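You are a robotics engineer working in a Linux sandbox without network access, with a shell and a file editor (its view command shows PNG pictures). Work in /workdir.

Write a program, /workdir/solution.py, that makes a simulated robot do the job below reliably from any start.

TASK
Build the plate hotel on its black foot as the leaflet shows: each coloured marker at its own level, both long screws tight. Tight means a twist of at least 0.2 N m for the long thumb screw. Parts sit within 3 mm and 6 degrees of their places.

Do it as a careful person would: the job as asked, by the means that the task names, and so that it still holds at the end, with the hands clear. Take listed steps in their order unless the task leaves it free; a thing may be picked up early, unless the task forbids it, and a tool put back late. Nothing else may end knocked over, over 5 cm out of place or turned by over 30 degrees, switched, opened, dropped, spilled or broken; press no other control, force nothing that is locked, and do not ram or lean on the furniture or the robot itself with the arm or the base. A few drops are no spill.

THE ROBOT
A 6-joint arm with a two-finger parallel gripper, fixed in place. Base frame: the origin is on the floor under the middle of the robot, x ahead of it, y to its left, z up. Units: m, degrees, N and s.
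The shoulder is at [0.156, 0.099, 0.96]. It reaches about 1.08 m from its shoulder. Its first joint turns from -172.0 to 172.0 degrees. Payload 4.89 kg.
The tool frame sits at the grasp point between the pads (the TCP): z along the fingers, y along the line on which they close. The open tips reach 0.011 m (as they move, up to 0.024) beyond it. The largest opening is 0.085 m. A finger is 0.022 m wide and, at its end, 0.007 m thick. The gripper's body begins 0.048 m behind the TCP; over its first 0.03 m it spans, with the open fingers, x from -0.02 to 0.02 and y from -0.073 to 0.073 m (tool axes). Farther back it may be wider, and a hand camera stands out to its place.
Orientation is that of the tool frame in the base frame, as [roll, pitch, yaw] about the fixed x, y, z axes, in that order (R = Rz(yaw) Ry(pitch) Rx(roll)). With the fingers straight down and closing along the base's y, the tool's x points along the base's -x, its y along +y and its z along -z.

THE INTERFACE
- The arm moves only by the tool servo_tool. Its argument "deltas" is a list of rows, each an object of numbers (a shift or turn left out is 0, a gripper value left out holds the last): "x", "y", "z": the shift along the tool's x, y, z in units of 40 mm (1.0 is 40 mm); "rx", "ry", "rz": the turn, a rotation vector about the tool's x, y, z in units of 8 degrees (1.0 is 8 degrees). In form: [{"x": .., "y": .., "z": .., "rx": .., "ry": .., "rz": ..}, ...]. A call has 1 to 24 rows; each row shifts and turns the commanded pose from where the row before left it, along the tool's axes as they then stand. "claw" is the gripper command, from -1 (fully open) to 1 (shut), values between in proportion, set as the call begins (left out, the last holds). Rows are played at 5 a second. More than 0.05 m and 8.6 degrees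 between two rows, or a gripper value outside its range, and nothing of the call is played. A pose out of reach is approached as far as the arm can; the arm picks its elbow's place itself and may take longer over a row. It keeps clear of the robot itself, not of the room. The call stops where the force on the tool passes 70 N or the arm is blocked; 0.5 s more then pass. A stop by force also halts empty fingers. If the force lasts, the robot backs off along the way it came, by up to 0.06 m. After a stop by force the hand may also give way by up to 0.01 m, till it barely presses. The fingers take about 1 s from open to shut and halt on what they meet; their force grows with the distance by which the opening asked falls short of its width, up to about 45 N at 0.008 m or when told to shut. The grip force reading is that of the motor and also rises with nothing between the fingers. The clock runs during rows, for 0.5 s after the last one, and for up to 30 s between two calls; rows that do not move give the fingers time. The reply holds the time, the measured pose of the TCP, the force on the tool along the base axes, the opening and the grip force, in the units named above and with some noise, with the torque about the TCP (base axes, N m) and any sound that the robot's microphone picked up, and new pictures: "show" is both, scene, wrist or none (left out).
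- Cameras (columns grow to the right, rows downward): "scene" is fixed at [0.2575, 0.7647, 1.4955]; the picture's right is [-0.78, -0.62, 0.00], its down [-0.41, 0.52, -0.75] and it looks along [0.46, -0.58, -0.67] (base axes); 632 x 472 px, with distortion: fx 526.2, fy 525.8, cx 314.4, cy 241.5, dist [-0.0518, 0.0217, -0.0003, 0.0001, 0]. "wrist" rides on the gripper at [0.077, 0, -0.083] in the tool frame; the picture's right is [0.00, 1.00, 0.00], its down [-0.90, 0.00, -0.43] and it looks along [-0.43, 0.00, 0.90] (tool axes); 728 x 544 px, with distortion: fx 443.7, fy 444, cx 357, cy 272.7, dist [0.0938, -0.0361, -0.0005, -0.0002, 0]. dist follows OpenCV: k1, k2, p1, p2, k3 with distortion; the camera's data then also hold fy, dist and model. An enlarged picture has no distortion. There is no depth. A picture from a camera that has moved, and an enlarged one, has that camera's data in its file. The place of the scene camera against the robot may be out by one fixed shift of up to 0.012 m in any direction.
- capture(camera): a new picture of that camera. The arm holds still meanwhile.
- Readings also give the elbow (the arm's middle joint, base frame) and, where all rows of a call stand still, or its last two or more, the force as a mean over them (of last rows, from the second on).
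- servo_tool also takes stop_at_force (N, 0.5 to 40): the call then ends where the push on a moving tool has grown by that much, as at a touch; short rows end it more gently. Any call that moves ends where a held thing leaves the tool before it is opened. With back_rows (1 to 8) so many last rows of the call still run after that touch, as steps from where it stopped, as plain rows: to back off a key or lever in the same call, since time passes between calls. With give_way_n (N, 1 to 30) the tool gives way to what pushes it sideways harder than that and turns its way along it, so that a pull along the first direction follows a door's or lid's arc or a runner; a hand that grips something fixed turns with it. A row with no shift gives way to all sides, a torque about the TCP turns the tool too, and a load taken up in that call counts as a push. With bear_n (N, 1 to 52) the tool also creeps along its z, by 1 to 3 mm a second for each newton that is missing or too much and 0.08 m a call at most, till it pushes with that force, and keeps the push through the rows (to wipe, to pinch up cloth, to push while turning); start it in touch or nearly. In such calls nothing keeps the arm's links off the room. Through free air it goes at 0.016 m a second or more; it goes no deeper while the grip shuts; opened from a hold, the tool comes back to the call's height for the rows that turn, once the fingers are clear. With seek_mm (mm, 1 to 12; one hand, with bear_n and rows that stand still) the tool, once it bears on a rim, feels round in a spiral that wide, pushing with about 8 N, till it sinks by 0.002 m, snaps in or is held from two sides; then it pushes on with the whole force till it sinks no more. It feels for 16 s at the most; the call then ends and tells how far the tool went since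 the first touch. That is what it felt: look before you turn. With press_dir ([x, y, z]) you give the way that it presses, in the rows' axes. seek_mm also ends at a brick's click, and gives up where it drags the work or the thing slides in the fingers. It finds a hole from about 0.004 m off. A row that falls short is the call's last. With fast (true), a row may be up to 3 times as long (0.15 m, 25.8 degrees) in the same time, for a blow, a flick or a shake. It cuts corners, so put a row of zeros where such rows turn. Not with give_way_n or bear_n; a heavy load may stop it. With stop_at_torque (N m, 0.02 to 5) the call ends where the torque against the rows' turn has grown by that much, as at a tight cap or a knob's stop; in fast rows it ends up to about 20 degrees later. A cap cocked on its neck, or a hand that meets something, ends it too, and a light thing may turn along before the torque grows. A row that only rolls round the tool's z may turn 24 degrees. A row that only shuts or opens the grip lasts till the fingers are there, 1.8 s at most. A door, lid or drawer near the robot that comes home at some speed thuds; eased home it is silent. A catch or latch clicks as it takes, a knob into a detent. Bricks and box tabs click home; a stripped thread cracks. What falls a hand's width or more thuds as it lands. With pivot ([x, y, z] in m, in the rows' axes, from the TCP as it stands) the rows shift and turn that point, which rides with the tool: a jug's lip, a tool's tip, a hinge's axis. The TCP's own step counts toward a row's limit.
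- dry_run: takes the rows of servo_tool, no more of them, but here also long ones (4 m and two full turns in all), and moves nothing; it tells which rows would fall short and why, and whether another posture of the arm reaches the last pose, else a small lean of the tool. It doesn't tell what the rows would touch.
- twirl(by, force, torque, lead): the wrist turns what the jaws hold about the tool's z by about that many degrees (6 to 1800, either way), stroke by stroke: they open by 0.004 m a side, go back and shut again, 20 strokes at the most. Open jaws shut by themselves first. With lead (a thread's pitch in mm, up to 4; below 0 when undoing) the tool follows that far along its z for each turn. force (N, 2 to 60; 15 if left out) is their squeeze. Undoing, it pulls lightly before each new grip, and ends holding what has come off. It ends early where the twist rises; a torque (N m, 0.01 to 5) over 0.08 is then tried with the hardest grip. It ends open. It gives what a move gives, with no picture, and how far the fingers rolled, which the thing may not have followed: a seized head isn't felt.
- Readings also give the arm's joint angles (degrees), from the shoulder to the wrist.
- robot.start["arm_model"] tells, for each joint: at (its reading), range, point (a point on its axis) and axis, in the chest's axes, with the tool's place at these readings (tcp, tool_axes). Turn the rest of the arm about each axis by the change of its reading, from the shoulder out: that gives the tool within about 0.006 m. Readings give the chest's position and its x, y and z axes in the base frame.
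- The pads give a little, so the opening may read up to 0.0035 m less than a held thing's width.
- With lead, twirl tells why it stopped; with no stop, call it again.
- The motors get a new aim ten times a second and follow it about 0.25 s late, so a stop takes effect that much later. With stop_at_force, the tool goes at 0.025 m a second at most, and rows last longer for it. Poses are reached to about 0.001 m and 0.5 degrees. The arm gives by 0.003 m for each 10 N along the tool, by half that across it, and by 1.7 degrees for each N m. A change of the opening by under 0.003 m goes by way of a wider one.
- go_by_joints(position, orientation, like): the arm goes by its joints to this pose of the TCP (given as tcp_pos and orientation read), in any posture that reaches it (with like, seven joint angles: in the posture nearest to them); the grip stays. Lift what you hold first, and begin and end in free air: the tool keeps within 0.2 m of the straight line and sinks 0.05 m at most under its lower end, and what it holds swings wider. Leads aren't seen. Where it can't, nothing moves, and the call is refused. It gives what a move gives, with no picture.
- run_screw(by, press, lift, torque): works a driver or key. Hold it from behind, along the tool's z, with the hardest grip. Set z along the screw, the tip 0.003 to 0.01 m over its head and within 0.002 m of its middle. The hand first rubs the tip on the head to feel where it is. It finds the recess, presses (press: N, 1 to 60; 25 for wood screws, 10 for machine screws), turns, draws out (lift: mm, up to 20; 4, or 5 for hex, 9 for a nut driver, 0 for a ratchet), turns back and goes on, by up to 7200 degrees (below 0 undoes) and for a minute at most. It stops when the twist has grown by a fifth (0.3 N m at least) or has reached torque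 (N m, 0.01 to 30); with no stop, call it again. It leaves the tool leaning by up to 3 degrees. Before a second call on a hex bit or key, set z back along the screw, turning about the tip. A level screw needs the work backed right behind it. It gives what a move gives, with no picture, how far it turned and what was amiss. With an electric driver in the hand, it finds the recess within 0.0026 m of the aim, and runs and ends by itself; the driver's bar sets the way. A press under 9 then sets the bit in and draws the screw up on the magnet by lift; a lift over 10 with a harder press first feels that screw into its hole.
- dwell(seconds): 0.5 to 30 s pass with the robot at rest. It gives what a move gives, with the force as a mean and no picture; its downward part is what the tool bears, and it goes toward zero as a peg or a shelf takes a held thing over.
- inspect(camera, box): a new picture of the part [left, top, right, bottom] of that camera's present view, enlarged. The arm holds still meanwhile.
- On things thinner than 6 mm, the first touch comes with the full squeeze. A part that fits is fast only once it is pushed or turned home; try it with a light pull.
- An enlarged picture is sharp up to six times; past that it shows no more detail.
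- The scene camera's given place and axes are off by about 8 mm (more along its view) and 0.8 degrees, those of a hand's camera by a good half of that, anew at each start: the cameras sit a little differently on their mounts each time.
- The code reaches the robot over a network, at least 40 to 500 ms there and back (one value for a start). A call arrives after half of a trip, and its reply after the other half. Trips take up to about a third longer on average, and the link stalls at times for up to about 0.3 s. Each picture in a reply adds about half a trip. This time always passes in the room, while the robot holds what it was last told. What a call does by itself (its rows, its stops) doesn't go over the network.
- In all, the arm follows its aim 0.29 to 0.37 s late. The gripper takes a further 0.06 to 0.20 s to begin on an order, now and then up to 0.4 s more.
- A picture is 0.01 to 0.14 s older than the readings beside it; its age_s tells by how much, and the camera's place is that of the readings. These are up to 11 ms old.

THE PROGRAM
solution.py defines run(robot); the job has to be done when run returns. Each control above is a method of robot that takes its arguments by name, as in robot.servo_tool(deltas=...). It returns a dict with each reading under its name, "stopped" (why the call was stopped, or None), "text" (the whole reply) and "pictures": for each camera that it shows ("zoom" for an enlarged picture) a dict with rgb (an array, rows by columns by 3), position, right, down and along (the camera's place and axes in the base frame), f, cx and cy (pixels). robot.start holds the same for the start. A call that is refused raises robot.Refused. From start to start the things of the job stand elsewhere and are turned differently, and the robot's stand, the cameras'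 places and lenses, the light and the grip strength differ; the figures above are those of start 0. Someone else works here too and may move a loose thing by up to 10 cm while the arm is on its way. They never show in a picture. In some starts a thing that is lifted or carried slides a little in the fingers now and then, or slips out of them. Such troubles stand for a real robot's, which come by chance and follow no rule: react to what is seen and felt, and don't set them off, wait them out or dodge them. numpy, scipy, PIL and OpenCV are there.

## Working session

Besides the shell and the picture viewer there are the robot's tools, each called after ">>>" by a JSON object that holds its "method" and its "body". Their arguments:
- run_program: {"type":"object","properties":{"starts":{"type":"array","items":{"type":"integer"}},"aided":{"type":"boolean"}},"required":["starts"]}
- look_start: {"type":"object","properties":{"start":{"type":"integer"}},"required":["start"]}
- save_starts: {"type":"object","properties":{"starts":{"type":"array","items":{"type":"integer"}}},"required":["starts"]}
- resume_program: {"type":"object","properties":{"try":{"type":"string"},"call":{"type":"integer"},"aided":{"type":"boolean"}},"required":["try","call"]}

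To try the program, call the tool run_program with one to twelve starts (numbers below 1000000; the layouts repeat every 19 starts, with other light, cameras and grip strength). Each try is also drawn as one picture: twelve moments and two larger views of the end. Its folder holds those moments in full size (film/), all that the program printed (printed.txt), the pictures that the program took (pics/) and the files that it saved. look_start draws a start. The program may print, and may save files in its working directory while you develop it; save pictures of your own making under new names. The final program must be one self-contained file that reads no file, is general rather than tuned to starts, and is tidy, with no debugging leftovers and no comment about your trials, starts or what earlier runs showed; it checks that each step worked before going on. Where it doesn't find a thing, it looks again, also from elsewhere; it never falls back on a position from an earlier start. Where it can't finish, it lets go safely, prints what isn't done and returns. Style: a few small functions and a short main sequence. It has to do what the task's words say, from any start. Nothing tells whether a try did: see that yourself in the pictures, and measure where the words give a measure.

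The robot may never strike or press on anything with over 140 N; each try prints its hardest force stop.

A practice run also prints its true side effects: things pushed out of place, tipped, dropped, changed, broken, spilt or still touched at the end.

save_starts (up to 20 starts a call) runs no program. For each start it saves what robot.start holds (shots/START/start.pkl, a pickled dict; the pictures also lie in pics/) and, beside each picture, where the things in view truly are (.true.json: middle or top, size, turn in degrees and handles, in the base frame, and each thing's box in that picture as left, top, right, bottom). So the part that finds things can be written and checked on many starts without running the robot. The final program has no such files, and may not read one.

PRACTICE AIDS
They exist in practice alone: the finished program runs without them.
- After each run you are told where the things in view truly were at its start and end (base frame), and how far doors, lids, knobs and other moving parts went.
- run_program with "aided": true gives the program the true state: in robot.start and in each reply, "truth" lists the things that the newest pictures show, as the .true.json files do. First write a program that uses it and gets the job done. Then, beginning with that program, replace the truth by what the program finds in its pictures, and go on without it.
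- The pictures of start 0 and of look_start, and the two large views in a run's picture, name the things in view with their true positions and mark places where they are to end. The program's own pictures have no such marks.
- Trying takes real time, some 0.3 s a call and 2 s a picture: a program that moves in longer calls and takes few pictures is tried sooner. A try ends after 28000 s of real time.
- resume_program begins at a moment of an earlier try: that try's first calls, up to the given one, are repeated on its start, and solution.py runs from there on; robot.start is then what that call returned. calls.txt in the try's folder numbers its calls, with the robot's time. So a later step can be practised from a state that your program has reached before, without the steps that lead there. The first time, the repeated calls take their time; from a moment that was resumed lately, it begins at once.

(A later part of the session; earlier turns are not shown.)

>>> {"method": "run_program", "body": {"starts": [190,191,192,193,196,197,199,200,201,202,205,207], "aided": true}}

```text
start 190: the program ran to its end; ended at 793 s after 215 calls; force stops 0; side effects: none; picture: runs/017_start190/film.png
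truly, at the start (base frame, m): red level marker middle [0.573, -0.008, 0.752], turned -19.0 degrees; hotel shelf middle [0.677, 0.209, 0.749], turned -94.0 degrees; spacer block middle [0.932, 0.165, 0.761], turned 45.0 degrees; yellow level marker middle [0.701, 0.062, 0.752], turned -20.0 degrees; hotel shelf middle [0.673, -0.107, 0.749], turned -89.0 degrees; spacer block middle [0.927, -0.105, 0.761], turned -47.0 degrees; green level marker middle [0.808, -0.057, 0.752], turned 114.0 degrees; hotel shelf middle [0.69, 0.34, 0.749], turned -92.0 degrees; spacer block middle [0.89, 0.304, 0.761], turned -152.0 degrees; blue level marker middle [0.859, 0.063, 0.757], turned -141.0 degrees; hotel shelf middle [0.687, -0.257, 0.749], turned -96.0 degrees; spacer block middle [0.981, -0.224, 0.761], turned -7.0 degrees; purple level marker middle [0.61, 0.058, 0.752], turned 147.0 degrees; hotel shelf middle [0.725, 0.498, 0.749], turned -73.0 degrees; head block middle [0.933, -0.314, 0.747], turned -1.0 degrees; long thumb screw middle [0.93, 0.493, 0.846], turned -107.0 degrees
truly, at the end (base frame, m): red level marker middle [0.573, -0.008, 0.752], turned -19.0 degrees; hotel shelf middle [0.677, 0.209, 0.749], turned -94.0 degrees; spacer block middle [0.922, 0.201, 0.761], turned 135.0 degrees; yellow level marker middle [0.648, 0.017, 0.758], turned 3.0 degrees; hotel shelf middle [0.825, 0.05, 0.765], turned -90.0 degrees; spacer block middle [0.927, -0.105, 0.761], turned -47.0 degrees; green level marker middle [0.808, -0.057, 0.752], turned 114.0 degrees; hotel shelf middle [0.69, 0.34, 0.749], turned -92.0 degrees; spacer block middle [0.89, 0.304, 0.761], turned -152.0 degrees; blue level marker middle [0.648, 0.116, 0.758], turned -136.0 degrees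; hotel shelf middle [0.687, -0.257, 0.749], turned -96.0 degrees; spacer block middle [0.981, -0.224, 0.761], turned -7.0 degrees; purple level marker middle [0.61, 0.058, 0.752], turned 147.0 degrees; hotel shelf middle [0.725, 0.498, 0.749], turned -73.0 degrees; head block middle [0.933, -0.314, 0.747], turned -1.0 degrees; long thumb screw middle [0.93, 0.493, 0.846], turned -107.0 degrees
 -7.3 754.9 180.    0.  -73.8]
   yellow marker [700.8  62.8 749.5   0.    0.  -53.2]
   green marker [807.5 -56.1 749.2   0.    0.  -80.8]
   blue marker [859.1  62.6 755.1   0.    0.  130. ]
   purple marker [609.8  57.9 750.6   0.    0.  -24.4]
[30] t=113.0 carry spacer [939.3 156.8 740.2  -0.    0.   45.3] to [930.1 209.7 740.2   0.   -0.  134.9] cost 0.0 [ 0.  -0.  43.8]
   confirm spacer [ 0.3 -0.3 -0.5  0.   0.   0.1] 0.92
   gripped [-0.5  0.2 -0.5  0.  -0.  -0. ] 44.0
   hold [ 0.6 -0.1 -0.  -0.  -0.4 -0. ] 0.71
   put spacer [-0.3 -0.5 -0.7] 0
   confirm spacer [-0.5  0.3 -0.3 -0.  -0.   0.2] 0.84
[46] t=154.1 carry blue marker [859.1  62.6 755.1   0.    0.   85. ] to [648.4 116.2 756.4  -0.   -0.   89.9] cost 2.0 [ 2.5 19.9 97.2]
   confirm blue marker [ 0.7  0.1  0.  -0.   0.  -0.5] 1.0
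   gripped [ 0.4 -0.8 -0.4  0.  -0.2  0. ] 14.5
   hold [ 0.1 -0.  -0.5 -0.1 -0.5 -0. ] 0.86
   put blue marker [-0.1  0.6 -0.7] 0
   confirm blue marker [-0.4 -0.1 -0.   0.  -0.   1.2] 1.0
[63] t=199.6 carry shelf [ 620.  -107.8  740.2   -0.    -0.   -89.2] to [769.8  50.  756.2  -0.    0.  -90.1] cost 0.0 [ -0.   -0.  115.3]
   confirm shelf [-0.3 -1.2 -0.3  0.  -0.  -0.1] 0.96
   gripped [-0.4  0.2 -0.4  0.4  0.1  0.3] 43.9
   hold [-0.  -0.2 -0.3  0.8 -0.2  0.3] 0.87
   put shelf [ 0.3 -0.1 -0.4] 0
   confirm shelf [ 0.1  0.3 -0.3  0.  -0.1 -0.3] 0.88
Looking again: no red marker was found that can be taken.
   survey: missing []
[102] t=325.6 carry yellow marker [701.5  62.4 750.1   0.    0.   65.9] to [647.8  17.3 756.3   0.   -0.   90.4] cost 2.0 [-3.4 19.7 80.1]
   confirm yellow marker [-0.3  0.  -0.   0.  -0.   2. ] 0.97
   gripped [-0.6  1.  -0.6  0.1  0.   0.3] 15.2
   hold [ 0.2 -0.3 -0.2 -0.3 -1.1 -0.1] 0.86
   put yellow marker [ 0.6 -0.6  0. ] 0
   confirm yellow marker [-0.5 -0.3 -0.   0.  -0.   0.4] 1.0
Looking again: no red marker was found that can be taken.
   survey: missing []
Looking again: no red marker was found that can be taken.
   survey: missing []
Looking again: no red marker was found that can be taken.
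   survey: missing []
Looking again: no red marker was found that can be taken.
   survey: missing []
Looking again: no red marker was found that can be taken.
   survey: missing []
Looking again: no red marker was found that can be taken.
   survey: missing []
Looking again: no red marker was found that can be taken.
The plate hotel is not finished: a red marker could not be put in its place.
calls 215 sim 792.2 real 1282 cpu 270

start 191: the program ran to its end; ended at 761 s after 236 calls; force stops 0; side effects: none; picture: runs/017_start191/film.png
truly, at the start (base frame, m): red level marker middle [0.756, -0.074, 0.752], turned -115.0 degrees; hotel shelf middle [0.745, 0.16, 0.749], turned -90.0 degrees; spacer block middle [0.921, 0.16, 0.761], turned 162.0 degrees; yellow level marker middle [0.756, 0.02, 0.752], turned 96.0 degrees; hotel shelf middle [0.751, -0.164, 0.749], turned -87.0 degrees; spacer block middle [0.957, -0.171, 0.761], turned 150.0 degrees; green level marker middle [0.625, -0.026, 0.752], turned 107.0 degrees; hotel shelf middle [0.776, 0.278, 0.749], turned -90.0 degrees; spacer block middle [0.99, 0.301, 0.761], turned -99.0 degrees; blue level marker middle [0.756, 0.035, 0.747], turned -96.0 degrees; hotel shelf middle [0.736, -0.294, 0.749], turned -88.0 degrees; spacer block middle [0.975, -0.305, 0.761], turned -116.0 degrees; purple level marker middle [0.648, 0.075, 0.752], turned -136.0 degrees; hotel shelf middle [0.73, 0.421, 0.749], turned -105.0 degrees; head block middle [0.848, -0.449, 0.747], turned -29.0 degrees; long thumb screw middle [0.92, 0.493, 0.846], turned -96.0 degrees
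truly, at the end (base frame, m): red level marker middle [0.784, 0.036, 0.773], turned -126.0 degrees; hotel shelf middle [0.875, 0.0, 0.765], turned -90.0 degrees; spacer block middle [0.848, 0.089, 0.768], turned -171.0 degrees; yellow level marker middle [0.699, 0.066, 0.758], turned 105.0 degrees; hotel shelf middle [0.751, -0.164, 0.749], turned -87.0 degrees; spacer block middle [0.957, -0.171, 0.761], turned 150.0 degrees; green level marker middle [0.625, -0.026, 0.752], turned 107.0 degrees; hotel shelf middle [0.776, 0.278, 0.749], turned -90.0 degrees; spacer block middle [0.711, -0.441, 0.761], turned -90.0 degrees; blue level marker middle [0.756, 0.035, 0.747], turned -96.0 degrees; hotel shelf middle [0.736, -0.294, 0.749], turned -88.0 degrees; spacer block middle [0.907, -0.286, 0.761], turned -135.0 degrees; purple level marker middle [0.648, 0.075, 0.752], turned -136.0 degrees; hotel shelf middle [0.73, 0.421, 0.749], turned -105.0 degrees; head block middle [0.848, -0.449, 0.747], turned -29.0 degrees; long thumb screw middle [0.92, 0.493, 0.846], turned -96.0 degrees
.8 -440.   739.1   -0.    -0.   -90. ] cost 6.2 [  -8.5   41.3 -102.8]
   confirm spacer [ 0.1 -0.  -0.  -0.  -0.  -0. ] 0.72
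   gripped [-0.1  1.  -0.   0.  -0.2  0.2] 44.0
   hold [-0.3 -0.1 -0.5 -0.8 -0.9 -0.1] 0.75
   put spacer [ 0.3 -0.2  0.3] 0
   confirm spacer [ 0.4  0.3 -0.  -0.   0.  -0.2] 0.72
[64] t=178.3 carry yellow marker [756.9  19.6 748.8   0.    0.  -99.7] to [698.5  66.  755.1   0.    0.  -90.1] cost 2.0 [  2.7  19.8 -82. ]
   confirm yellow marker [-0.  -1.6 -0.   0.  -0.   0.6] 0.94
   gripped [ 1.2 -0.3 -0.3  0.3  0.   0.1] 14.6
   hold [-0.  -0.1 -0.9 -0.  -0.5  0. ] 1.0
   put yellow marker [ 0.9 -0.4 -0.7] 0
   confirm yellow marker [ 0.1  0.4 -0.   0.  -0.   0.9] 0.97
[81] t=213.6 carry shelf [690.2 159.2 739.1   0.   -0.  -90.1] to [820.   -0.1 755.1  -0.   -0.  -90. ] cost 0.0 [ -0.   -0.  -92.4]
   confirm shelf [-0.7 -0.5 -0.7  0.1  0.   0.2] 0.95
   gripped [-0.   0.2  0.1  0.1 -0.2  0.1] 43.9
   hold [ 0.1 -0.3 -0.2 -0.1 -0.1  0. ] 0.72
   put shelf [ 0.1 -0.2 -0.7] 0
   confirm shelf [-0.2  0.1 -0.5  0.   0.   0.1] 0.92
[98] t=250.9 carry red marker [ 756.4  -73.   748.8    0.     0.  -140.2] to [ 783.1   36.1  768.6   -0.     0.  -150. ] cost 2.0 [  -9.2   17.9 -117.7]
   confirm red marker [ 1.3  0.5 -0.   0.  -0.   0.8] 1.0
   gripped [ 0.4  0.3 -0.5  0.3 -0.3 -0.1] 14.9
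   hold [ 0.  -0.2  0.  -0.1 -0.2  0. ] 1.0
   put red marker [ 0.5 -0.3  0.4] 0
   confirm red marker [-0.4  0.5 -0.  -0.  -0.   0.4] 0.97
[115] t=285.4 carry spacer [924.3 171.1 739.1   0.   -0.  162.3] to [820.   -0.1 769.1  -0.   -0.  -90. ] cost 0.0 [  0.   -0.  -20.2]
   confirm spacer [-0.9  0.6 -0.6  0.  -0.  -0.3] 0.88
   gripped [ 0.2 -0.3 -0.7 -0.  -0.  -0.1] 43.9
   [124] t=310.6 STOP: stopped in row 20: the held thing left the tool [0.8393, 0.0232, 0.8434]
Looking again: the arm was stopped on its way.
   survey: missing ['spacer']
Looking again: there is no place to look from.
   survey: missing ['spacer']
Looking again: there is no place to look from.
   survey: missing ['spacer']
Looking again: there is no place to look from.
   survey: missing ['spacer']
Looking again: there is no place to look from.
   survey: missing ['spacer']
Looking again: there is no place to look from.
   survey: missing ['spacer']
Looking again: there is no place to look from.
   survey: missing ['spacer']
Looking again: there is no place to look from.
The plate hotel is not finished: a spacer could not be put in its place.
calls 236 sim 760.7 real 1262 cpu 269

start 192: the program ran to its end; ended at 53 s after 16 calls; force stops 0; side effects: none; picture: runs/017_start192/film.png
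truly, at the start (base frame, m): red level marker middle [0.653, -0.154, 0.748], turned 59.0 degrees; hotel shelf middle [0.626, 0.104, 0.749], turned -90.0 degrees; spacer block middle [0.881, 0.055, 0.761], turned 63.0 degrees; yellow level marker middle [0.543, -0.062, 0.752], turned -1.0 degrees; hotel shelf middle [0.663, -0.215, 0.749], turned -93.0 degrees; spacer block middle [0.851, -0.184, 0.761], turned 6.0 degrees; green level marker middle [0.55, -0.128, 0.752], turned -120.0 degrees; hotel shelf middle [0.636, 0.24, 0.749], turned -81.0 degrees; spacer block middle [0.964, 0.212, 0.761], turned -1.0 degrees; blue level marker middle [0.512, 0.015, 0.752], turned -19.0 degrees; hotel shelf middle [0.658, -0.338, 0.749], turned -91.0 degrees; spacer block middle [0.9, -0.399, 0.761], turned -146.0 degrees; purple level marker middle [0.606, -0.051, 0.758], turned -90.0 degrees; hotel shelf middle [0.645, 0.389, 0.749], turned -90.0 degrees; head block middle [0.721, -0.469, 0.747], turned -35.0 degrees; long thumb screw middle [0.832, 0.435, 0.846], turned -58.0 degrees
truly, at the end (base frame, m): red level marker middle [0.653, -0.154, 0.748], turned 59.0 degrees; hotel shelf middle [0.626, 0.104, 0.749], turned -90.0 degrees; spacer block middle [0.881, 0.055, 0.761], turned 63.0 degrees; yellow level marker middle [0.543, -0.062, 0.752], turned -1.0 degrees; hotel shelf middle [0.663, -0.215, 0.749], turned -93.0 degrees; spacer block middle [0.851, -0.184, 0.761], turned 6.0 degrees; green level marker middle [0.55, -0.128, 0.752], turned -120.0 degrees; hotel shelf middle [0.636, 0.24, 0.749], turned -81.0 degrees; spacer block middle [0.964, 0.212, 0.761], turned -1.0 degrees; blue level marker middle [0.512, 0.015, 0.752], turned -19.0 degrees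; hotel shelf middle [0.658, -0.338, 0.749], turned -91.0 degrees; spacer block middle [0.9, -0.399, 0.761], turned -146.0 degrees; purple level marker middle [0.606, -0.051, 0.758], turned -90.0 degrees; hotel shelf middle [0.645, 0.389, 0.749], turned -90.0 degrees; long thumb screw middle [0.832, 0.435, 0.846], turned -58.0 degrees; long thumb screw middle [0.863, 0.384, 0.846], turned -58.0 degrees
The plate hotel is not finished: there is no place to look from.
calls 16 sim 52.4 real 130 cpu 16

start 193: the program ran to its end; ended at 818 s after 271 calls; force stops 0; side effects: none; picture: runs/017_start193/film.png
truly, at the start (base frame, m): red level marker middle [0.591, -0.092, 0.752], turned -136.0 degrees; hotel shelf middle [0.672, 0.109, 0.749], turned -91.0 degrees; spacer block middle [0.926, 0.088, 0.761], turned -56.0 degrees; yellow level marker middle [0.826, 0.08, 0.752], turned -177.0 degrees; hotel shelf middle [0.686, -0.208, 0.749], turned -88.0 degrees; spacer block middle [0.849, -0.246, 0.761], turned -94.0 degrees; green level marker middle [0.69, -0.125, 0.752], turned -138.0 degrees; hotel shelf middle [0.673, 0.277, 0.749], turned -95.0 degrees; spacer block middle [0.886, 0.277, 0.761], turned -96.0 degrees; blue level marker middle [0.585, -0.026, 0.752], turned 70.0 degrees; hotel shelf middle [0.695, -0.342, 0.749], turned -90.0 degrees; spacer block middle [0.934, -0.458, 0.761], turned -133.0 degrees; purple level marker middle [0.699, -0.102, 0.752], turned -128.0 degrees; hotel shelf middle [0.719, 0.408, 0.749], turned -92.0 degrees; head block middle [0.706, -0.471, 0.747], turned 77.0 degrees; long thumb screw middle [0.926, 0.433, 0.846], turned -98.0 degrees
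truly, at the end (base frame, m): red level marker middle [0.733, -0.014, 0.773], turned -126.0 degrees; hotel shelf middle [0.825, -0.05, 0.801], turned -90.0 degrees; spacer block middle [0.781, -0.05, 0.791], turned -90.0 degrees; yellow level marker middle [0.734, -0.014, 0.809], turned 129.0 degrees; hotel shelf middle [0.825, -0.05, 0.765], turned -90.0 degrees; spacer block middle [0.782, -0.05, 0.827], turned -90.0 degrees; green level marker middle [0.69, -0.125, 0.752], turned -138.0 degrees; hotel shelf middle [0.673, 0.277, 0.749], turned -95.0 degrees; spacer block middle [0.886, 0.277, 0.761], turned -96.0 degrees; blue level marker middle [0.585, -0.026, 0.752], turned 70.0 degrees; hotel shelf middle [0.825, -0.051, 0.837], turned -91.0 degrees; hotel shelf middle [0.719, 0.408, 0.749], turned -92.0 degrees; head block middle [0.706, -0.471, 0.747], turned 77.0 degrees; long thumb screw middle [0.926, 0.433, 0.846], turned -98.0 degrees; long thumb screw middle [0.918, 0.373, 0.846], turned -98.0 degrees; marker block middle [0.648, -0.05, 0.748], turned -90.0 degrees
.2 -0.4 -0.   0.  -0.1] 0.78
   gripped [-0.2  0.   0.3  0.3 -0.   0. ] 43.8
   hold [ 0.7 -0.2 -1.1 -0.1 -0.5 -0. ] 0.84
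   put spacer [ 0.1 -0.1 -0.9] 0
   confirm spacer [-0.3  0.6 -0.4  0.   0.  -0.2] 0.7
[90] t=234.7 carry shelf [617.7 109.7 739.8  -0.   -0.  -90.8] to [769.9 -50.  791.8  -0.    0.  -90. ] cost 0.0 [  0.   -0.  -88.2]
   confirm shelf [-0.3  0.2 -0.3  0.  -0.   0.1] 0.99
   gripped [-0.3  0.  -0.4 -0.3 -0.2  0. ] 44.0
   hold [-0.  -0.1 -0.7 -0.3  0.   0.1] 0.8
   put shelf [ 0.4 -0.4 -0.6] 0
   confirm shelf [ 0.1  0.1 -0.3  0.   0.  -0. ] 0.76
[107] t=267.6 carry yellow marker [826.   79.8 750.    0.    0.  -93.9] to [ 733.   -14.1  805.5   -0.     0.  -150. ] cost 2.0 [  2.6  19.8 -82.4]
   confirm yellow marker [-0.6 -0.  -0.  -0.  -0.  -0.4] 0.86
   gripped [-1.  -1.2 -0.6 -0.3 -0.2  0.1] 14.9
   hold [-0.1 -0.  -0.6 -0.  -0.3  0. ] 1.0
   put yellow marker [-0.8  0.9  0.1] 0
   confirm yellow marker [ 0.2 -1.2 -0.   0.  -0.  -0.5] 0.97
[124] t=301.6 carry spacer [ 837.5 -245.1  739.8    0.     0.   -93.9] to [769.9 -50.  805.8  -0.    0.  -90. ] cost 0.0 [ -0.    0.  -66.9]
   confirm spacer [ 0.2  0.6 -0.4  0.   0.   0. ] 0.79
   gripped [ 0.2 -0.7 -0.7  0.1  0.3 -0.5] 43.9
   hold [-0.2 -0.2 -1.  -0.3 -0.8  0. ] 0.8
   put spacer [ 0.2 -0.8 -0.4] 0
   confirm spacer [ 0.4 -0.2 -0.4  0.   0.   0.1] 0.75
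[140] t=334.0 carry shelf [ 639.6 -341.8  739.8    0.     0.   -90. ] to [769.9 -50.  827.8  -0.    0.  -90. ] cost 0.0 [  0.   0. -48.]
   confirm shelf [-0.   0.3 -0.4  0.   0.   0.1] 0.98
   gripped [ 0.6 -0.6  0.3 -0.1  0.2  0. ] 43.8
   hold [ 0.2 -0.1 -0.4  0.2 -0.3  0. ] 0.72
   put shelf [-1.3 -0.5 17.7] 0
   felt [ 0.7 -0.5 -0.7]
   confirm shelf [ 0.3  0.8 -0.3  0.   0.  -0.7] 0.81
Looking again: no green marker was found that can be taken.
   survey: missing []
Looking again: no green marker was found that can be taken.
   survey: missing []
Looking again: no green marker was found that can be taken.
   survey: missing []
Looking again: no green marker was found that can be taken.
   survey: missing []
Looking again: no green marker was found that can be taken.
   survey: missing []
Looking again: no green marker was found that can be taken.
   survey: missing []
Looking again: no green marker was found that can be taken.
   survey: missing []
Looking again: no green marker was found that can be taken.
The plate hotel is not finished: a green marker could not be put in its place.
calls 271 sim 817.7 real 1380 cpu 243

start 196: the program ran to its end; ended at 836 s after 258 calls; force stops 0; side effects: none; picture: runs/017_start196/film.png
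truly, at the start (base frame, m): red level marker middle [0.436, -0.042, 0.752], turned 124.0 degrees; hotel shelf middle [0.529, 0.058, 0.749], turned -87.0 degrees; spacer block middle [0.758, 0.042, 0.761], turned -103.0 degrees; yellow level marker middle [0.582, -0.049, 0.748], turned -92.0 degrees; hotel shelf middle [0.545, -0.26, 0.749], turned -90.0 degrees; spacer block middle [0.754, -0.244, 0.761], turned -47.0 degrees; green level marker middle [0.44, -0.167, 0.752], turned -153.0 degrees; hotel shelf middle [0.545, 0.192, 0.749], turned -90.0 degrees; spacer block middle [0.724, 0.197, 0.761], turned 154.0 degrees; blue level marker middle [0.437, -0.082, 0.752], turned -167.0 degrees; hotel shelf middle [0.578, -0.389, 0.749], turned -88.0 degrees; spacer block middle [0.571, -0.522, 0.761], turned 35.0 degrees; purple level marker middle [0.566, -0.095, 0.752], turned -114.0 degrees; hotel shelf middle [0.523, 0.34, 0.749], turned -93.0 degrees; head block middle [0.76, -0.41, 0.747], turned -105.0 degrees; long thumb screw middle [0.848, 0.369, 0.846], turned -105.0 degrees
truly, at the end (base frame, m): red level marker middle [0.583, -0.064, 0.773], turned 105.0 degrees; hotel shelf middle [0.674, -0.1, 0.765], turned -90.0 degrees; spacer block middle [0.651, -0.016, 0.78], turned -91.0 degrees; yellow level marker middle [0.503, -0.102, 0.758], turned 2.0 degrees; hotel shelf middle [0.515, -0.264, 0.749], turned -91.0 degrees; spacer block middle [0.754, -0.244, 0.761], turned -47.0 degrees; green level marker middle [0.44, -0.167, 0.752], turned -153.0 degrees; hotel shelf middle [0.545, 0.192, 0.749], turned -90.0 degrees; spacer block middle [0.724, 0.197, 0.761], turned 154.0 degrees; blue level marker middle [0.437, -0.082, 0.752], turned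 -167.0 degrees; hotel shelf middle [0.578, -0.389, 0.749], turned -88.0 degrees; spacer block middle [0.571, -0.522, 0.761], turned 35.0 degrees; purple level marker middle [0.503, -0.168, 0.758], turned -138.0 degrees; hotel shelf middle [0.523, 0.34, 0.749], turned -93.0 degrees; head block middle [0.76, -0.41, 0.747], turned -105.0 degrees; long thumb screw middle [0.848, 0.369, 0.846], turned -105.0 degrees
y purple marker [565.8 -95.2 750.5   0.    0.  -60.8] to [ 498.1 -166.   755.6    0.     0.   -90. ] cost 2.0 [-15.1 -13.2 -40.2]
   confirm purple marker [-0.4  0.1 -0.  -0.  -0.  -1.3] 0.94
   gripped [-0.  -0.9  2.2  0.2  0.1  0.3] 14.9
   hold [ 0.2  0.2 -1.2  0.2 -2.5  0. ] 0.77
   put purple marker [0.3 0.6 8.2] 0
   felt [ 5.6 -1.8 -0.5]
   confirm purple marker [ 2.2  5.3 -0.   0.  -0.  -1.1] 0.81
[73] t=220.6 carry shelf [ 489.5 -259.6  739.4   -0.     0.   -90. ] to [619.8 -99.9 755.4  -0.   -0.  -90. ] cost 0.0 [  0.    0.  -43.3]
   confirm shelf [ 1.6 -3.5  0.1 -0.   0.  -2. ] 0.23
Looking again: the shelf is not where it should be.
   survey: missing []
[91] t=288.6 carry shelf [475.1  55.3 739.4  -0.    0.  -87.2] to [619.8 -99.9 755.4  -0.   -0.  -90. ] cost 0.0 [  0.    0.  -76.1]
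   confirm shelf [-0.1  0.1 -0.   0.  -0.   0. ] 0.93
   gripped [-0.4 -0.1 -0.5  0.4  0.   0. ] 44.1
   hold [ 0.1  0.  -0.5  0.4 -0.1 -0. ] 0.79
   put shelf [-0.6  0.5 18.4] 0
   felt [ 0.3 -0.4 -0.4]
   confirm shelf [ 0.3  0.2 -0.1 -0.   0.   0.1] 0.82
[109] t=319.6 carry red marker [ 436.   -43.3  749.4    0.     0.  -123.6] to [ 582.9  -64.3  769.3   -0.     0.  -149.9] cost 2.0 [  3.3  19.7 -80.2]
   confirm red marker [-0.8 -0.7 -0.  -0.  -0.  -0.2] 1.0
   gripped [ 1.2  1.2 -0.8  0.1 -0.1  0.1] 14.6
   hold [-0.1 -0.1 -0.6 -0.1 -0.   0. ] 1.0
   put red marker [-0.1 -0.3 -0.3] 0
   confirm red marker [ 0.1  0.3 -0.  -0.  -0.   0.2] 1.0
[125] t=346.1 carry spacer [ 747.1   44.9  739.4    0.    -0.  -102.6] to [619.8 -99.9 769.4  -0.   -0.  -90. ] cost 0.0 [ -0.   -0.  -95.1]
   confirm spacer [ 0.5  0.5 -0.2 -0.   0.   0. ] 0.75
   gripped [ 1.4  0.2  0.2  0.1  0.3 -0. ] 44.1
   [134] t=363.6 STOP: stopped in row 10: the held thing left the tool [0.6337, -0.085, 0.8175]
Looking again: the arm was stopped on its way.
   survey: missing ['spacer']
Looking again: there is no place to look from.
   survey: missing ['spacer']
Looking again: there is no place to look from.
   survey: missing ['spacer']
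Looking again: there is no place to look from.
   survey: missing ['spacer']
Looking again: there is no place to look from.
   survey: missing ['spacer']
Looking again: there is no place to look from.
   survey: missing ['spacer']
Looking again: there is no place to look from.
   survey: missing ['spacer']
Looking again: there is no place to look from.
The plate hotel is not finished: a spacer could not be put in its place.
calls 258 sim 836.4 real 1349 cpu 290

start 197: the program ran to its end; ended at 1307 s after 449 calls; force stops 0; side effects: none; picture: runs/017_start197/film.png
truly, at the start (base frame, m): red level marker middle [0.488, -0.061, 0.752], turned -162.0 degrees; hotel shelf middle [0.583, 0.117, 0.749], turned -88.0 degrees; spacer block middle [0.84, 0.003, 0.761], turned 59.0 degrees; yellow level marker middle [0.599, 0.024, 0.752], turned -44.0 degrees; hotel shelf middle [0.579, -0.213, 0.749], turned 95.0 degrees; spacer block middle [0.773, -0.243, 0.761], turned -105.0 degrees; green level marker middle [0.608, -0.085, 0.752], turned 18.0 degrees; hotel shelf middle [0.585, 0.252, 0.749], turned -91.0 degrees; spacer block middle [0.774, 0.139, 0.761], turned -166.0 degrees; blue level marker middle [0.638, -0.028, 0.757], turned -18.0 degrees; hotel shelf middle [0.588, -0.362, 0.749], turned -89.0 degrees; spacer block middle [0.796, -0.39, 0.761], turned -5.0 degrees; purple level marker middle [0.603, -0.016, 0.752], turned 69.0 degrees; hotel shelf middle [0.579, 0.395, 0.749], turned -97.0 degrees; head block middle [0.587, -0.579, 0.747], turned 21.0 degrees; long thumb screw middle [0.776, 0.285, 0.846], turned -86.0 degrees
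truly, at the end (base frame, m): red level marker middle [0.633, -0.014, 0.772], turned -149.0 degrees; hotel shelf middle [0.725, -0.051, 0.801], turned -90.0 degrees; spacer block middle [0.68, -0.051, 0.863], turned -90.0 degrees; yellow level marker middle [0.633, -0.015, 0.808], turned -60.0 degrees; hotel shelf middle [0.725, -0.05, 0.765], turned -90.0 degrees; spacer block middle [0.681, -0.05, 0.791], turned -90.0 degrees; green level marker middle [0.633, -0.015, 0.844], turned 25.0 degrees; hotel shelf middle [0.724, -0.051, 0.837], turned -90.0 degrees; spacer block middle [0.681, -0.051, 0.827], turned -90.0 degrees; blue level marker middle [0.633, -0.014, 0.88], turned 75.0 degrees; hotel shelf middle [0.724, -0.051, 0.873], turned -90.0 degrees; spacer block middle [0.68, -0.05, 0.899], turned -90.0 degrees; purple level marker middle [0.632, -0.014, 0.916], turned -7.0 degrees; hotel shelf middle [0.724, -0.05, 0.909], turned -90.0 degrees; head block middle [0.67, -0.05, 0.921], turned -90.0 degrees; long thumb screw middle [0.677, -0.077, 0.849], turned -144.0 degrees
0.    0.  -90. ] cost 0.0 [  -0.    -0.  -124.7]
   confirm shelf [ 0.1 -0.3 -0.3  0.   0.   0. ] 0.9
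   gripped [-0.7  0.8 -0.3  0.1  0.2 -0. ] 44.1
   hold [ 0.2  0.   0.2  1.   0.3 -0.2] 0.53
   put shelf [ 0.3  0.1 18.6] 0
   felt [-1.  -0.5 -0.2]
   confirm shelf [ 0.5 -1.3 -0.4  0.   0.   0. ] 0.64
[359] t=847.7 carry purple marker [547.1 -83.4 755.4  -0.   -0.  -90.2] to [ 631.7  -14.5  912.9    0.     0.  -150. ] cost 2.0 [ 11.7  16.4 -53.8]
   confirm purple marker [ 0.1  0.  -0.  -0.  -0.  -0.4] 0.97
   gripped [-0.1  0.6  0.6 -0.   0.2  0.3] 14.9
   hold [-0.1 -0.1 -0.9 -0.  -0.4  0. ] 0.79
   put purple marker [ 0.3  1.4 -0.4] 0
   confirm purple marker [-0.9 -0.8 -0.   0.  -0.   0. ] 0.86
[376] t=877.4 carry head block [ 587.5 -578.8  739.3   -0.    -0.    21.4] to [670.  -50.  913.3  -0.    0.  -90. ] cost 0.0 [  -0.    -0.  -101.1]
   confirm head block [-0.4  0.  -0.4 -0.  -0.  -0.1] 0.89
   gripped [ 0.  -0.5 -1.1  0.  -0.2  0.1] 44.0
   hold [ 0.2 -0.1 -0.5 -0.  -0.  -0. ] 0.95
   put head block [-0.1  0.8 -1. ] 0
   confirm head block [-0.6 -0.5 -0.6 -0.  -0.   0.1] 0.97
[394] t=911.4 carry screw [779.5 227.1 924.3  -0.    0.  -56. ] to [676.4 -22.4 932.7  -0.   -0.  -74.9] cost 6.0 [ 48.1  41.5 -30.7]
   confirm screw [ 2.2 -2.3  0.   0.8  0.8 -0. ] 0.65
   gripped [ 0.3 -0.8  0.6 -0.   0.1 -0. ] 26.599999999999998
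   tip [ 0.7  0.7  0.   0.2 -0.2 -0. ] 0.83
   head [-0.1 -0.2  0.   0.  -0.   0. ] 0.97
   inserted [ 0.8 -0.9  0.5]
   confirm screw [-0.1  0.3  0.2 -0.  -0.   0. ] 0.6
   twirl 1070.0 7 [ 0.6 -0.7 -1.7] None
   twirl 743.0 7 [ 0.6 -0.7 -1.8] the twist at the wrist rose to the torque asked for
   twirl 0.0 2 [ 0.7 -0.7 -1.7] the twist at the wrist rose to the torque asked for
   knob [-0.   0.   2.2 -0.  -0.  -0. ] 0.72
[423] t=1111.2 carry screw [775.4 286.9 924.3  -0.    0.  -71. ] to [676.5 -76.4 932.7  -0.   -0.  -74.9] cost 6.0 [ 34.2  52.8 -49.6]
   confirm screw [ 2.8 -1.2  0.1  0.4  1.  -0. ] 0.67
   gripped [-0.2 -0.4  0.7 -0.5 -0.3 -0. ] 25.8
   tip [-0.6 -0.1 -0.  -0.   0.2 -0. ] 0.8
   head [-0.  0.  0. -0. -0.  0.] 0.0
   inserted [0.3 0.3 3.5]
   confirm screw [-0.2  0.1  0.  -0.  -0.   0. ] 0.66
   twirl 1070.0 7 [ 1.2 -0.6 -2.6] None
   twirl 742.0 7 [ 0.7 -0.8 -4.5] the twist at the wrist rose to the torque asked for
   twirl 0.0 2 [ 0.7 -0.7 -5. ] the twist at the wrist rose to the torque asked for
   knob [-0.   0.1  2.6 -0.  -0.   0. ] 0.7
The plate hotel is built.
calls 449 sim 1306.8 real 2390 cpu 163

start 199: the program ran to its end; ended at 324 s after 112 calls; force stops 0; side effects: none; picture: runs/017_start199/film.png
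truly, at the start (base frame, m): red level marker middle [0.713, 0.023, 0.747], turned -89.0 degrees; hotel shelf middle [0.687, 0.217, 0.749], turned -89.0 degrees; spacer block middle [0.888, 0.205, 0.761], turned 56.0 degrees; yellow level marker middle [0.58, 0.112, 0.752], turned 2.0 degrees; hotel shelf middle [0.743, -0.128, 0.749], turned -96.0 degrees; spacer block middle [0.917, -0.048, 0.761], turned 68.0 degrees; green level marker middle [0.75, -0.011, 0.757], turned -33.0 degrees; hotel shelf middle [0.701, 0.347, 0.749], turned -88.0 degrees; spacer block middle [0.862, 0.359, 0.761], turned -81.0 degrees; blue level marker middle [0.704, 0.107, 0.748], turned 89.0 degrees; hotel shelf middle [0.662, -0.282, 0.749], turned -87.0 degrees; spacer block middle [0.87, -0.265, 0.761], turned -175.0 degrees; purple level marker middle [0.735, 0.04, 0.751], turned 159.0 degrees; hotel shelf middle [0.756, 0.505, 0.749], turned -90.0 degrees; head block middle [0.614, -0.437, 0.747], turned 62.0 degrees; long thumb screw middle [0.956, 0.508, 0.846], turned -90.0 degrees
truly, at the end (base frame, m): red level marker middle [0.713, 0.023, 0.747], turned -89.0 degrees; hotel shelf middle [0.687, 0.217, 0.749], turned -89.0 degrees; spacer block middle [0.888, 0.205, 0.761], turned 56.0 degrees; yellow level marker middle [0.58, 0.112, 0.752], turned 2.0 degrees; hotel shelf middle [0.776, -0.057, 0.754], turned -94.0 degrees; spacer block middle [0.921, -0.143, 0.761], turned 45.0 degrees; green level marker middle [0.662, 0.012, 0.758], turned -25.0 degrees; hotel shelf middle [0.701, 0.347, 0.749], turned -88.0 degrees; spacer block middle [0.862, 0.359, 0.761], turned -81.0 degrees; blue level marker middle [0.704, 0.108, 0.748], turned 91.0 degrees; hotel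 shelf middle [0.662, -0.282, 0.749], turned -87.0 degrees; spacer block middle [0.87, -0.265, 0.761], turned -175.0 degrees; purple level marker middle [0.67, 0.11, 0.758], turned 117.0 degrees; hotel shelf middle [0.756, 0.505, 0.749], turned -90.0 degrees; head block middle [0.614, -0.437, 0.747], turned 62.0 degrees; long thumb screw middle [0.956, 0.508, 0.846], turned -90.0 degrees
]
   blue marker [ 701.8  106.4  749.1 -180.    84.7 -166.9]
   purple marker [734.4  38.8 750.1   0.   36.5  30.9]
[26] t=106.0 carry spacer [927.9 -51.6 741.2   0.    0.   68.3] to [ 930.  -149.9  741.2    0.     0.    45. ] cost 0.0 [ 0.  -0.  80.6]
   confirm spacer [-0.3  0.2 -0.6 -0.   0.   0.1] 0.79
   gripped [-0.2  0.7 -1.   0.2 -0.1  0. ] 43.9
   hold [ 1.1 -0.  -0.4  0.5 -0.   0.2] 0.72
   put spacer [-0.  -0.2 -0.7] 0
   confirm spacer [-1.2  0.2 -0.5 -0.  -0.   0.3] 0.67
[43] t=138.4 carry green marker [749.7 -11.2 756.9   0.    0.   78. ] to [662.6  10.7 757.4  -0.   -0.   85.8] cost 2.0 [ 2.9 19.8 98.4]
   confirm green marker [-0.8 -0.2  0.  -0.   0.  -0.2] 0.97
   gripped [ 0.3 -0.9  0.5  0.2 -0.  -0.5] 14.7
   hold [ 0.3  0.1 -0.3  0.2 -1.2  0. ] 0.87
   put green marker [-0.2  0.5  0.5] 0
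   confirm green marker [ 0.6  0.1 -0.  -0.  -0.   0.2] 0.9
[60] t=173.7 carry purple marker [734.4  38.8 750.1 -20.3  31.   -4.8] to [669.9 109.4 757.4   0.   -0.  -49.2] cost 3.5 [ -4.7 -16.8   8.4]
   confirm purple marker [-0.1  0.1 -0.  -0.9 -0.5  1.4] 0.91
   gripped [-0.6  0.4  0.1  0.2 -0.1 -0.2] 14.5
   hold [ 0.2 -0.1 -0.2 -0.1 -0.7 -0. ] 0.75
   put purple marker [-0.1  0.7  2.5] 2.8
   confirm purple marker [-2.3  0.3 -0.   0.  -0.  -0.2] 0.97
[77] t=208.8 carry shelf [ 688.8 -121.4  741.2    0.     0.   -95.9] to [770.   50.  757.2  -0.    0.  -90. ] cost 0.0 [ -0.    0.  -72.9]
   confirm shelf [ 0.6 -0.6 -0.2  0.   0.   0. ] 0.88
   gripped [ 0.3  0.9  0.2  0.  -0.3 -0.1] 44.0
   [86] t=227.6 STOP: stopped in row 11: the held thing left the tool [0.7679, 0.0454, 0.8203]
Looking again: the arm was stopped on its way.
   survey: missing []
Traceback (most recent call last):
  File "solution.py", line 1122, in run
    try: _run(LOG)
         ~~~~^^^^^
  File "solution.py", line 1070, in run
    build(cell)
    ~~~~~^^^^^^
  File "solution.py", line 1058, in build
    shelf = install(cell, SHELF, seat(cell, level))
  File "solution.py", line 1040, in install
    thing = (attempt and recover(cell, shape, goal)) or fetch(cell, shape, goal)
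                                                        ~~~~~^^^^^^^^^^^^^^^^^^^
  File "solution.py", line 1029, in fetch
    make_ready(cell, thing)
    ~~~~~~~~~~^^^^^^^^^^^^^
  File "solution.py", line 921, in make_ready
    choices = shape.grasps + shape.makeshift
              ~~~~~~~~~~~~~^~~~~~~~~~~~~~~~~
TypeError: can only concatenate list (not "tuple") to list

calls 112 sim 323.6 real 579 cpu 103

start 200: the program ran to its end; ended at 1162 s after 383 calls; force stops 0; side effects: none; picture: runs/017_start200/film.png
truly, at the start (base frame, m): red level marker middle [0.44, -0.091, 0.752], turned -73.0 degrees; hotel shelf middle [0.553, 0.112, 0.749], turned -90.0 degrees; spacer block middle [0.807, 0.007, 0.761], turned -11.0 degrees; yellow level marker middle [0.558, -0.003, 0.752], turned 65.0 degrees; hotel shelf middle [0.534, -0.222, 0.749], turned -92.0 degrees; spacer block middle [0.74, -0.254, 0.761], turned -170.0 degrees; green level marker middle [0.555, -0.137, 0.752], turned -146.0 degrees; hotel shelf middle [0.545, 0.242, 0.749], turned -90.0 degrees; spacer block middle [0.735, 0.191, 0.761], turned -43.0 degrees; blue level marker middle [0.433, -0.135, 0.752], turned 123.0 degrees; hotel shelf middle [0.513, -0.44, 0.749], turned -169.0 degrees; spacer block middle [0.783, -0.439, 0.761], turned 167.0 degrees; purple level marker middle [0.573, -0.043, 0.752], turned 26.0 degrees; hotel shelf middle [0.534, 0.37, 0.749], turned 85.0 degrees; head block middle [0.654, -0.432, 0.747], turned 149.0 degrees; long thumb screw middle [0.847, 0.357, 0.846], turned -122.0 degrees
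truly, at the end (base frame, m): red level marker middle [0.582, -0.013, 0.772], turned -37.0 degrees; hotel shelf middle [0.674, -0.05, 0.765], turned -90.0 degrees; spacer block middle [0.631, -0.05, 0.863], turned -90.0 degrees; yellow level marker middle [0.583, -0.015, 0.808], turned 11.0 degrees; hotel shelf middle [0.674, -0.05, 0.801], turned -90.0 degrees; spacer block middle [0.631, -0.05, 0.791], turned -90.0 degrees; green level marker middle [0.583, -0.015, 0.844], turned -125.0 degrees; hotel shelf middle [0.674, -0.05, 0.837], turned -89.0 degrees; spacer block middle [0.631, -0.051, 0.827], turned -90.0 degrees; blue level marker middle [0.583, -0.015, 0.88], turned 172.0 degrees; hotel shelf middle [0.674, -0.05, 0.873], turned -89.0 degrees; spacer block middle [0.63, -0.05, 0.899], turned -90.0 degrees; purple level marker middle [0.583, -0.014, 0.916], turned 109.0 degrees; hotel shelf middle [0.674, -0.05, 0.909], turned -90.0 degrees; head block middle [0.62, -0.051, 0.921], turned -90.0 degrees; long thumb screw middle [0.627, -0.077, 0.849], turned -176.0 degrees
to [619.9 -49.8 900.2  -0.    0.  -90. ] cost 0.0 [ 0.  -0.  62.4]
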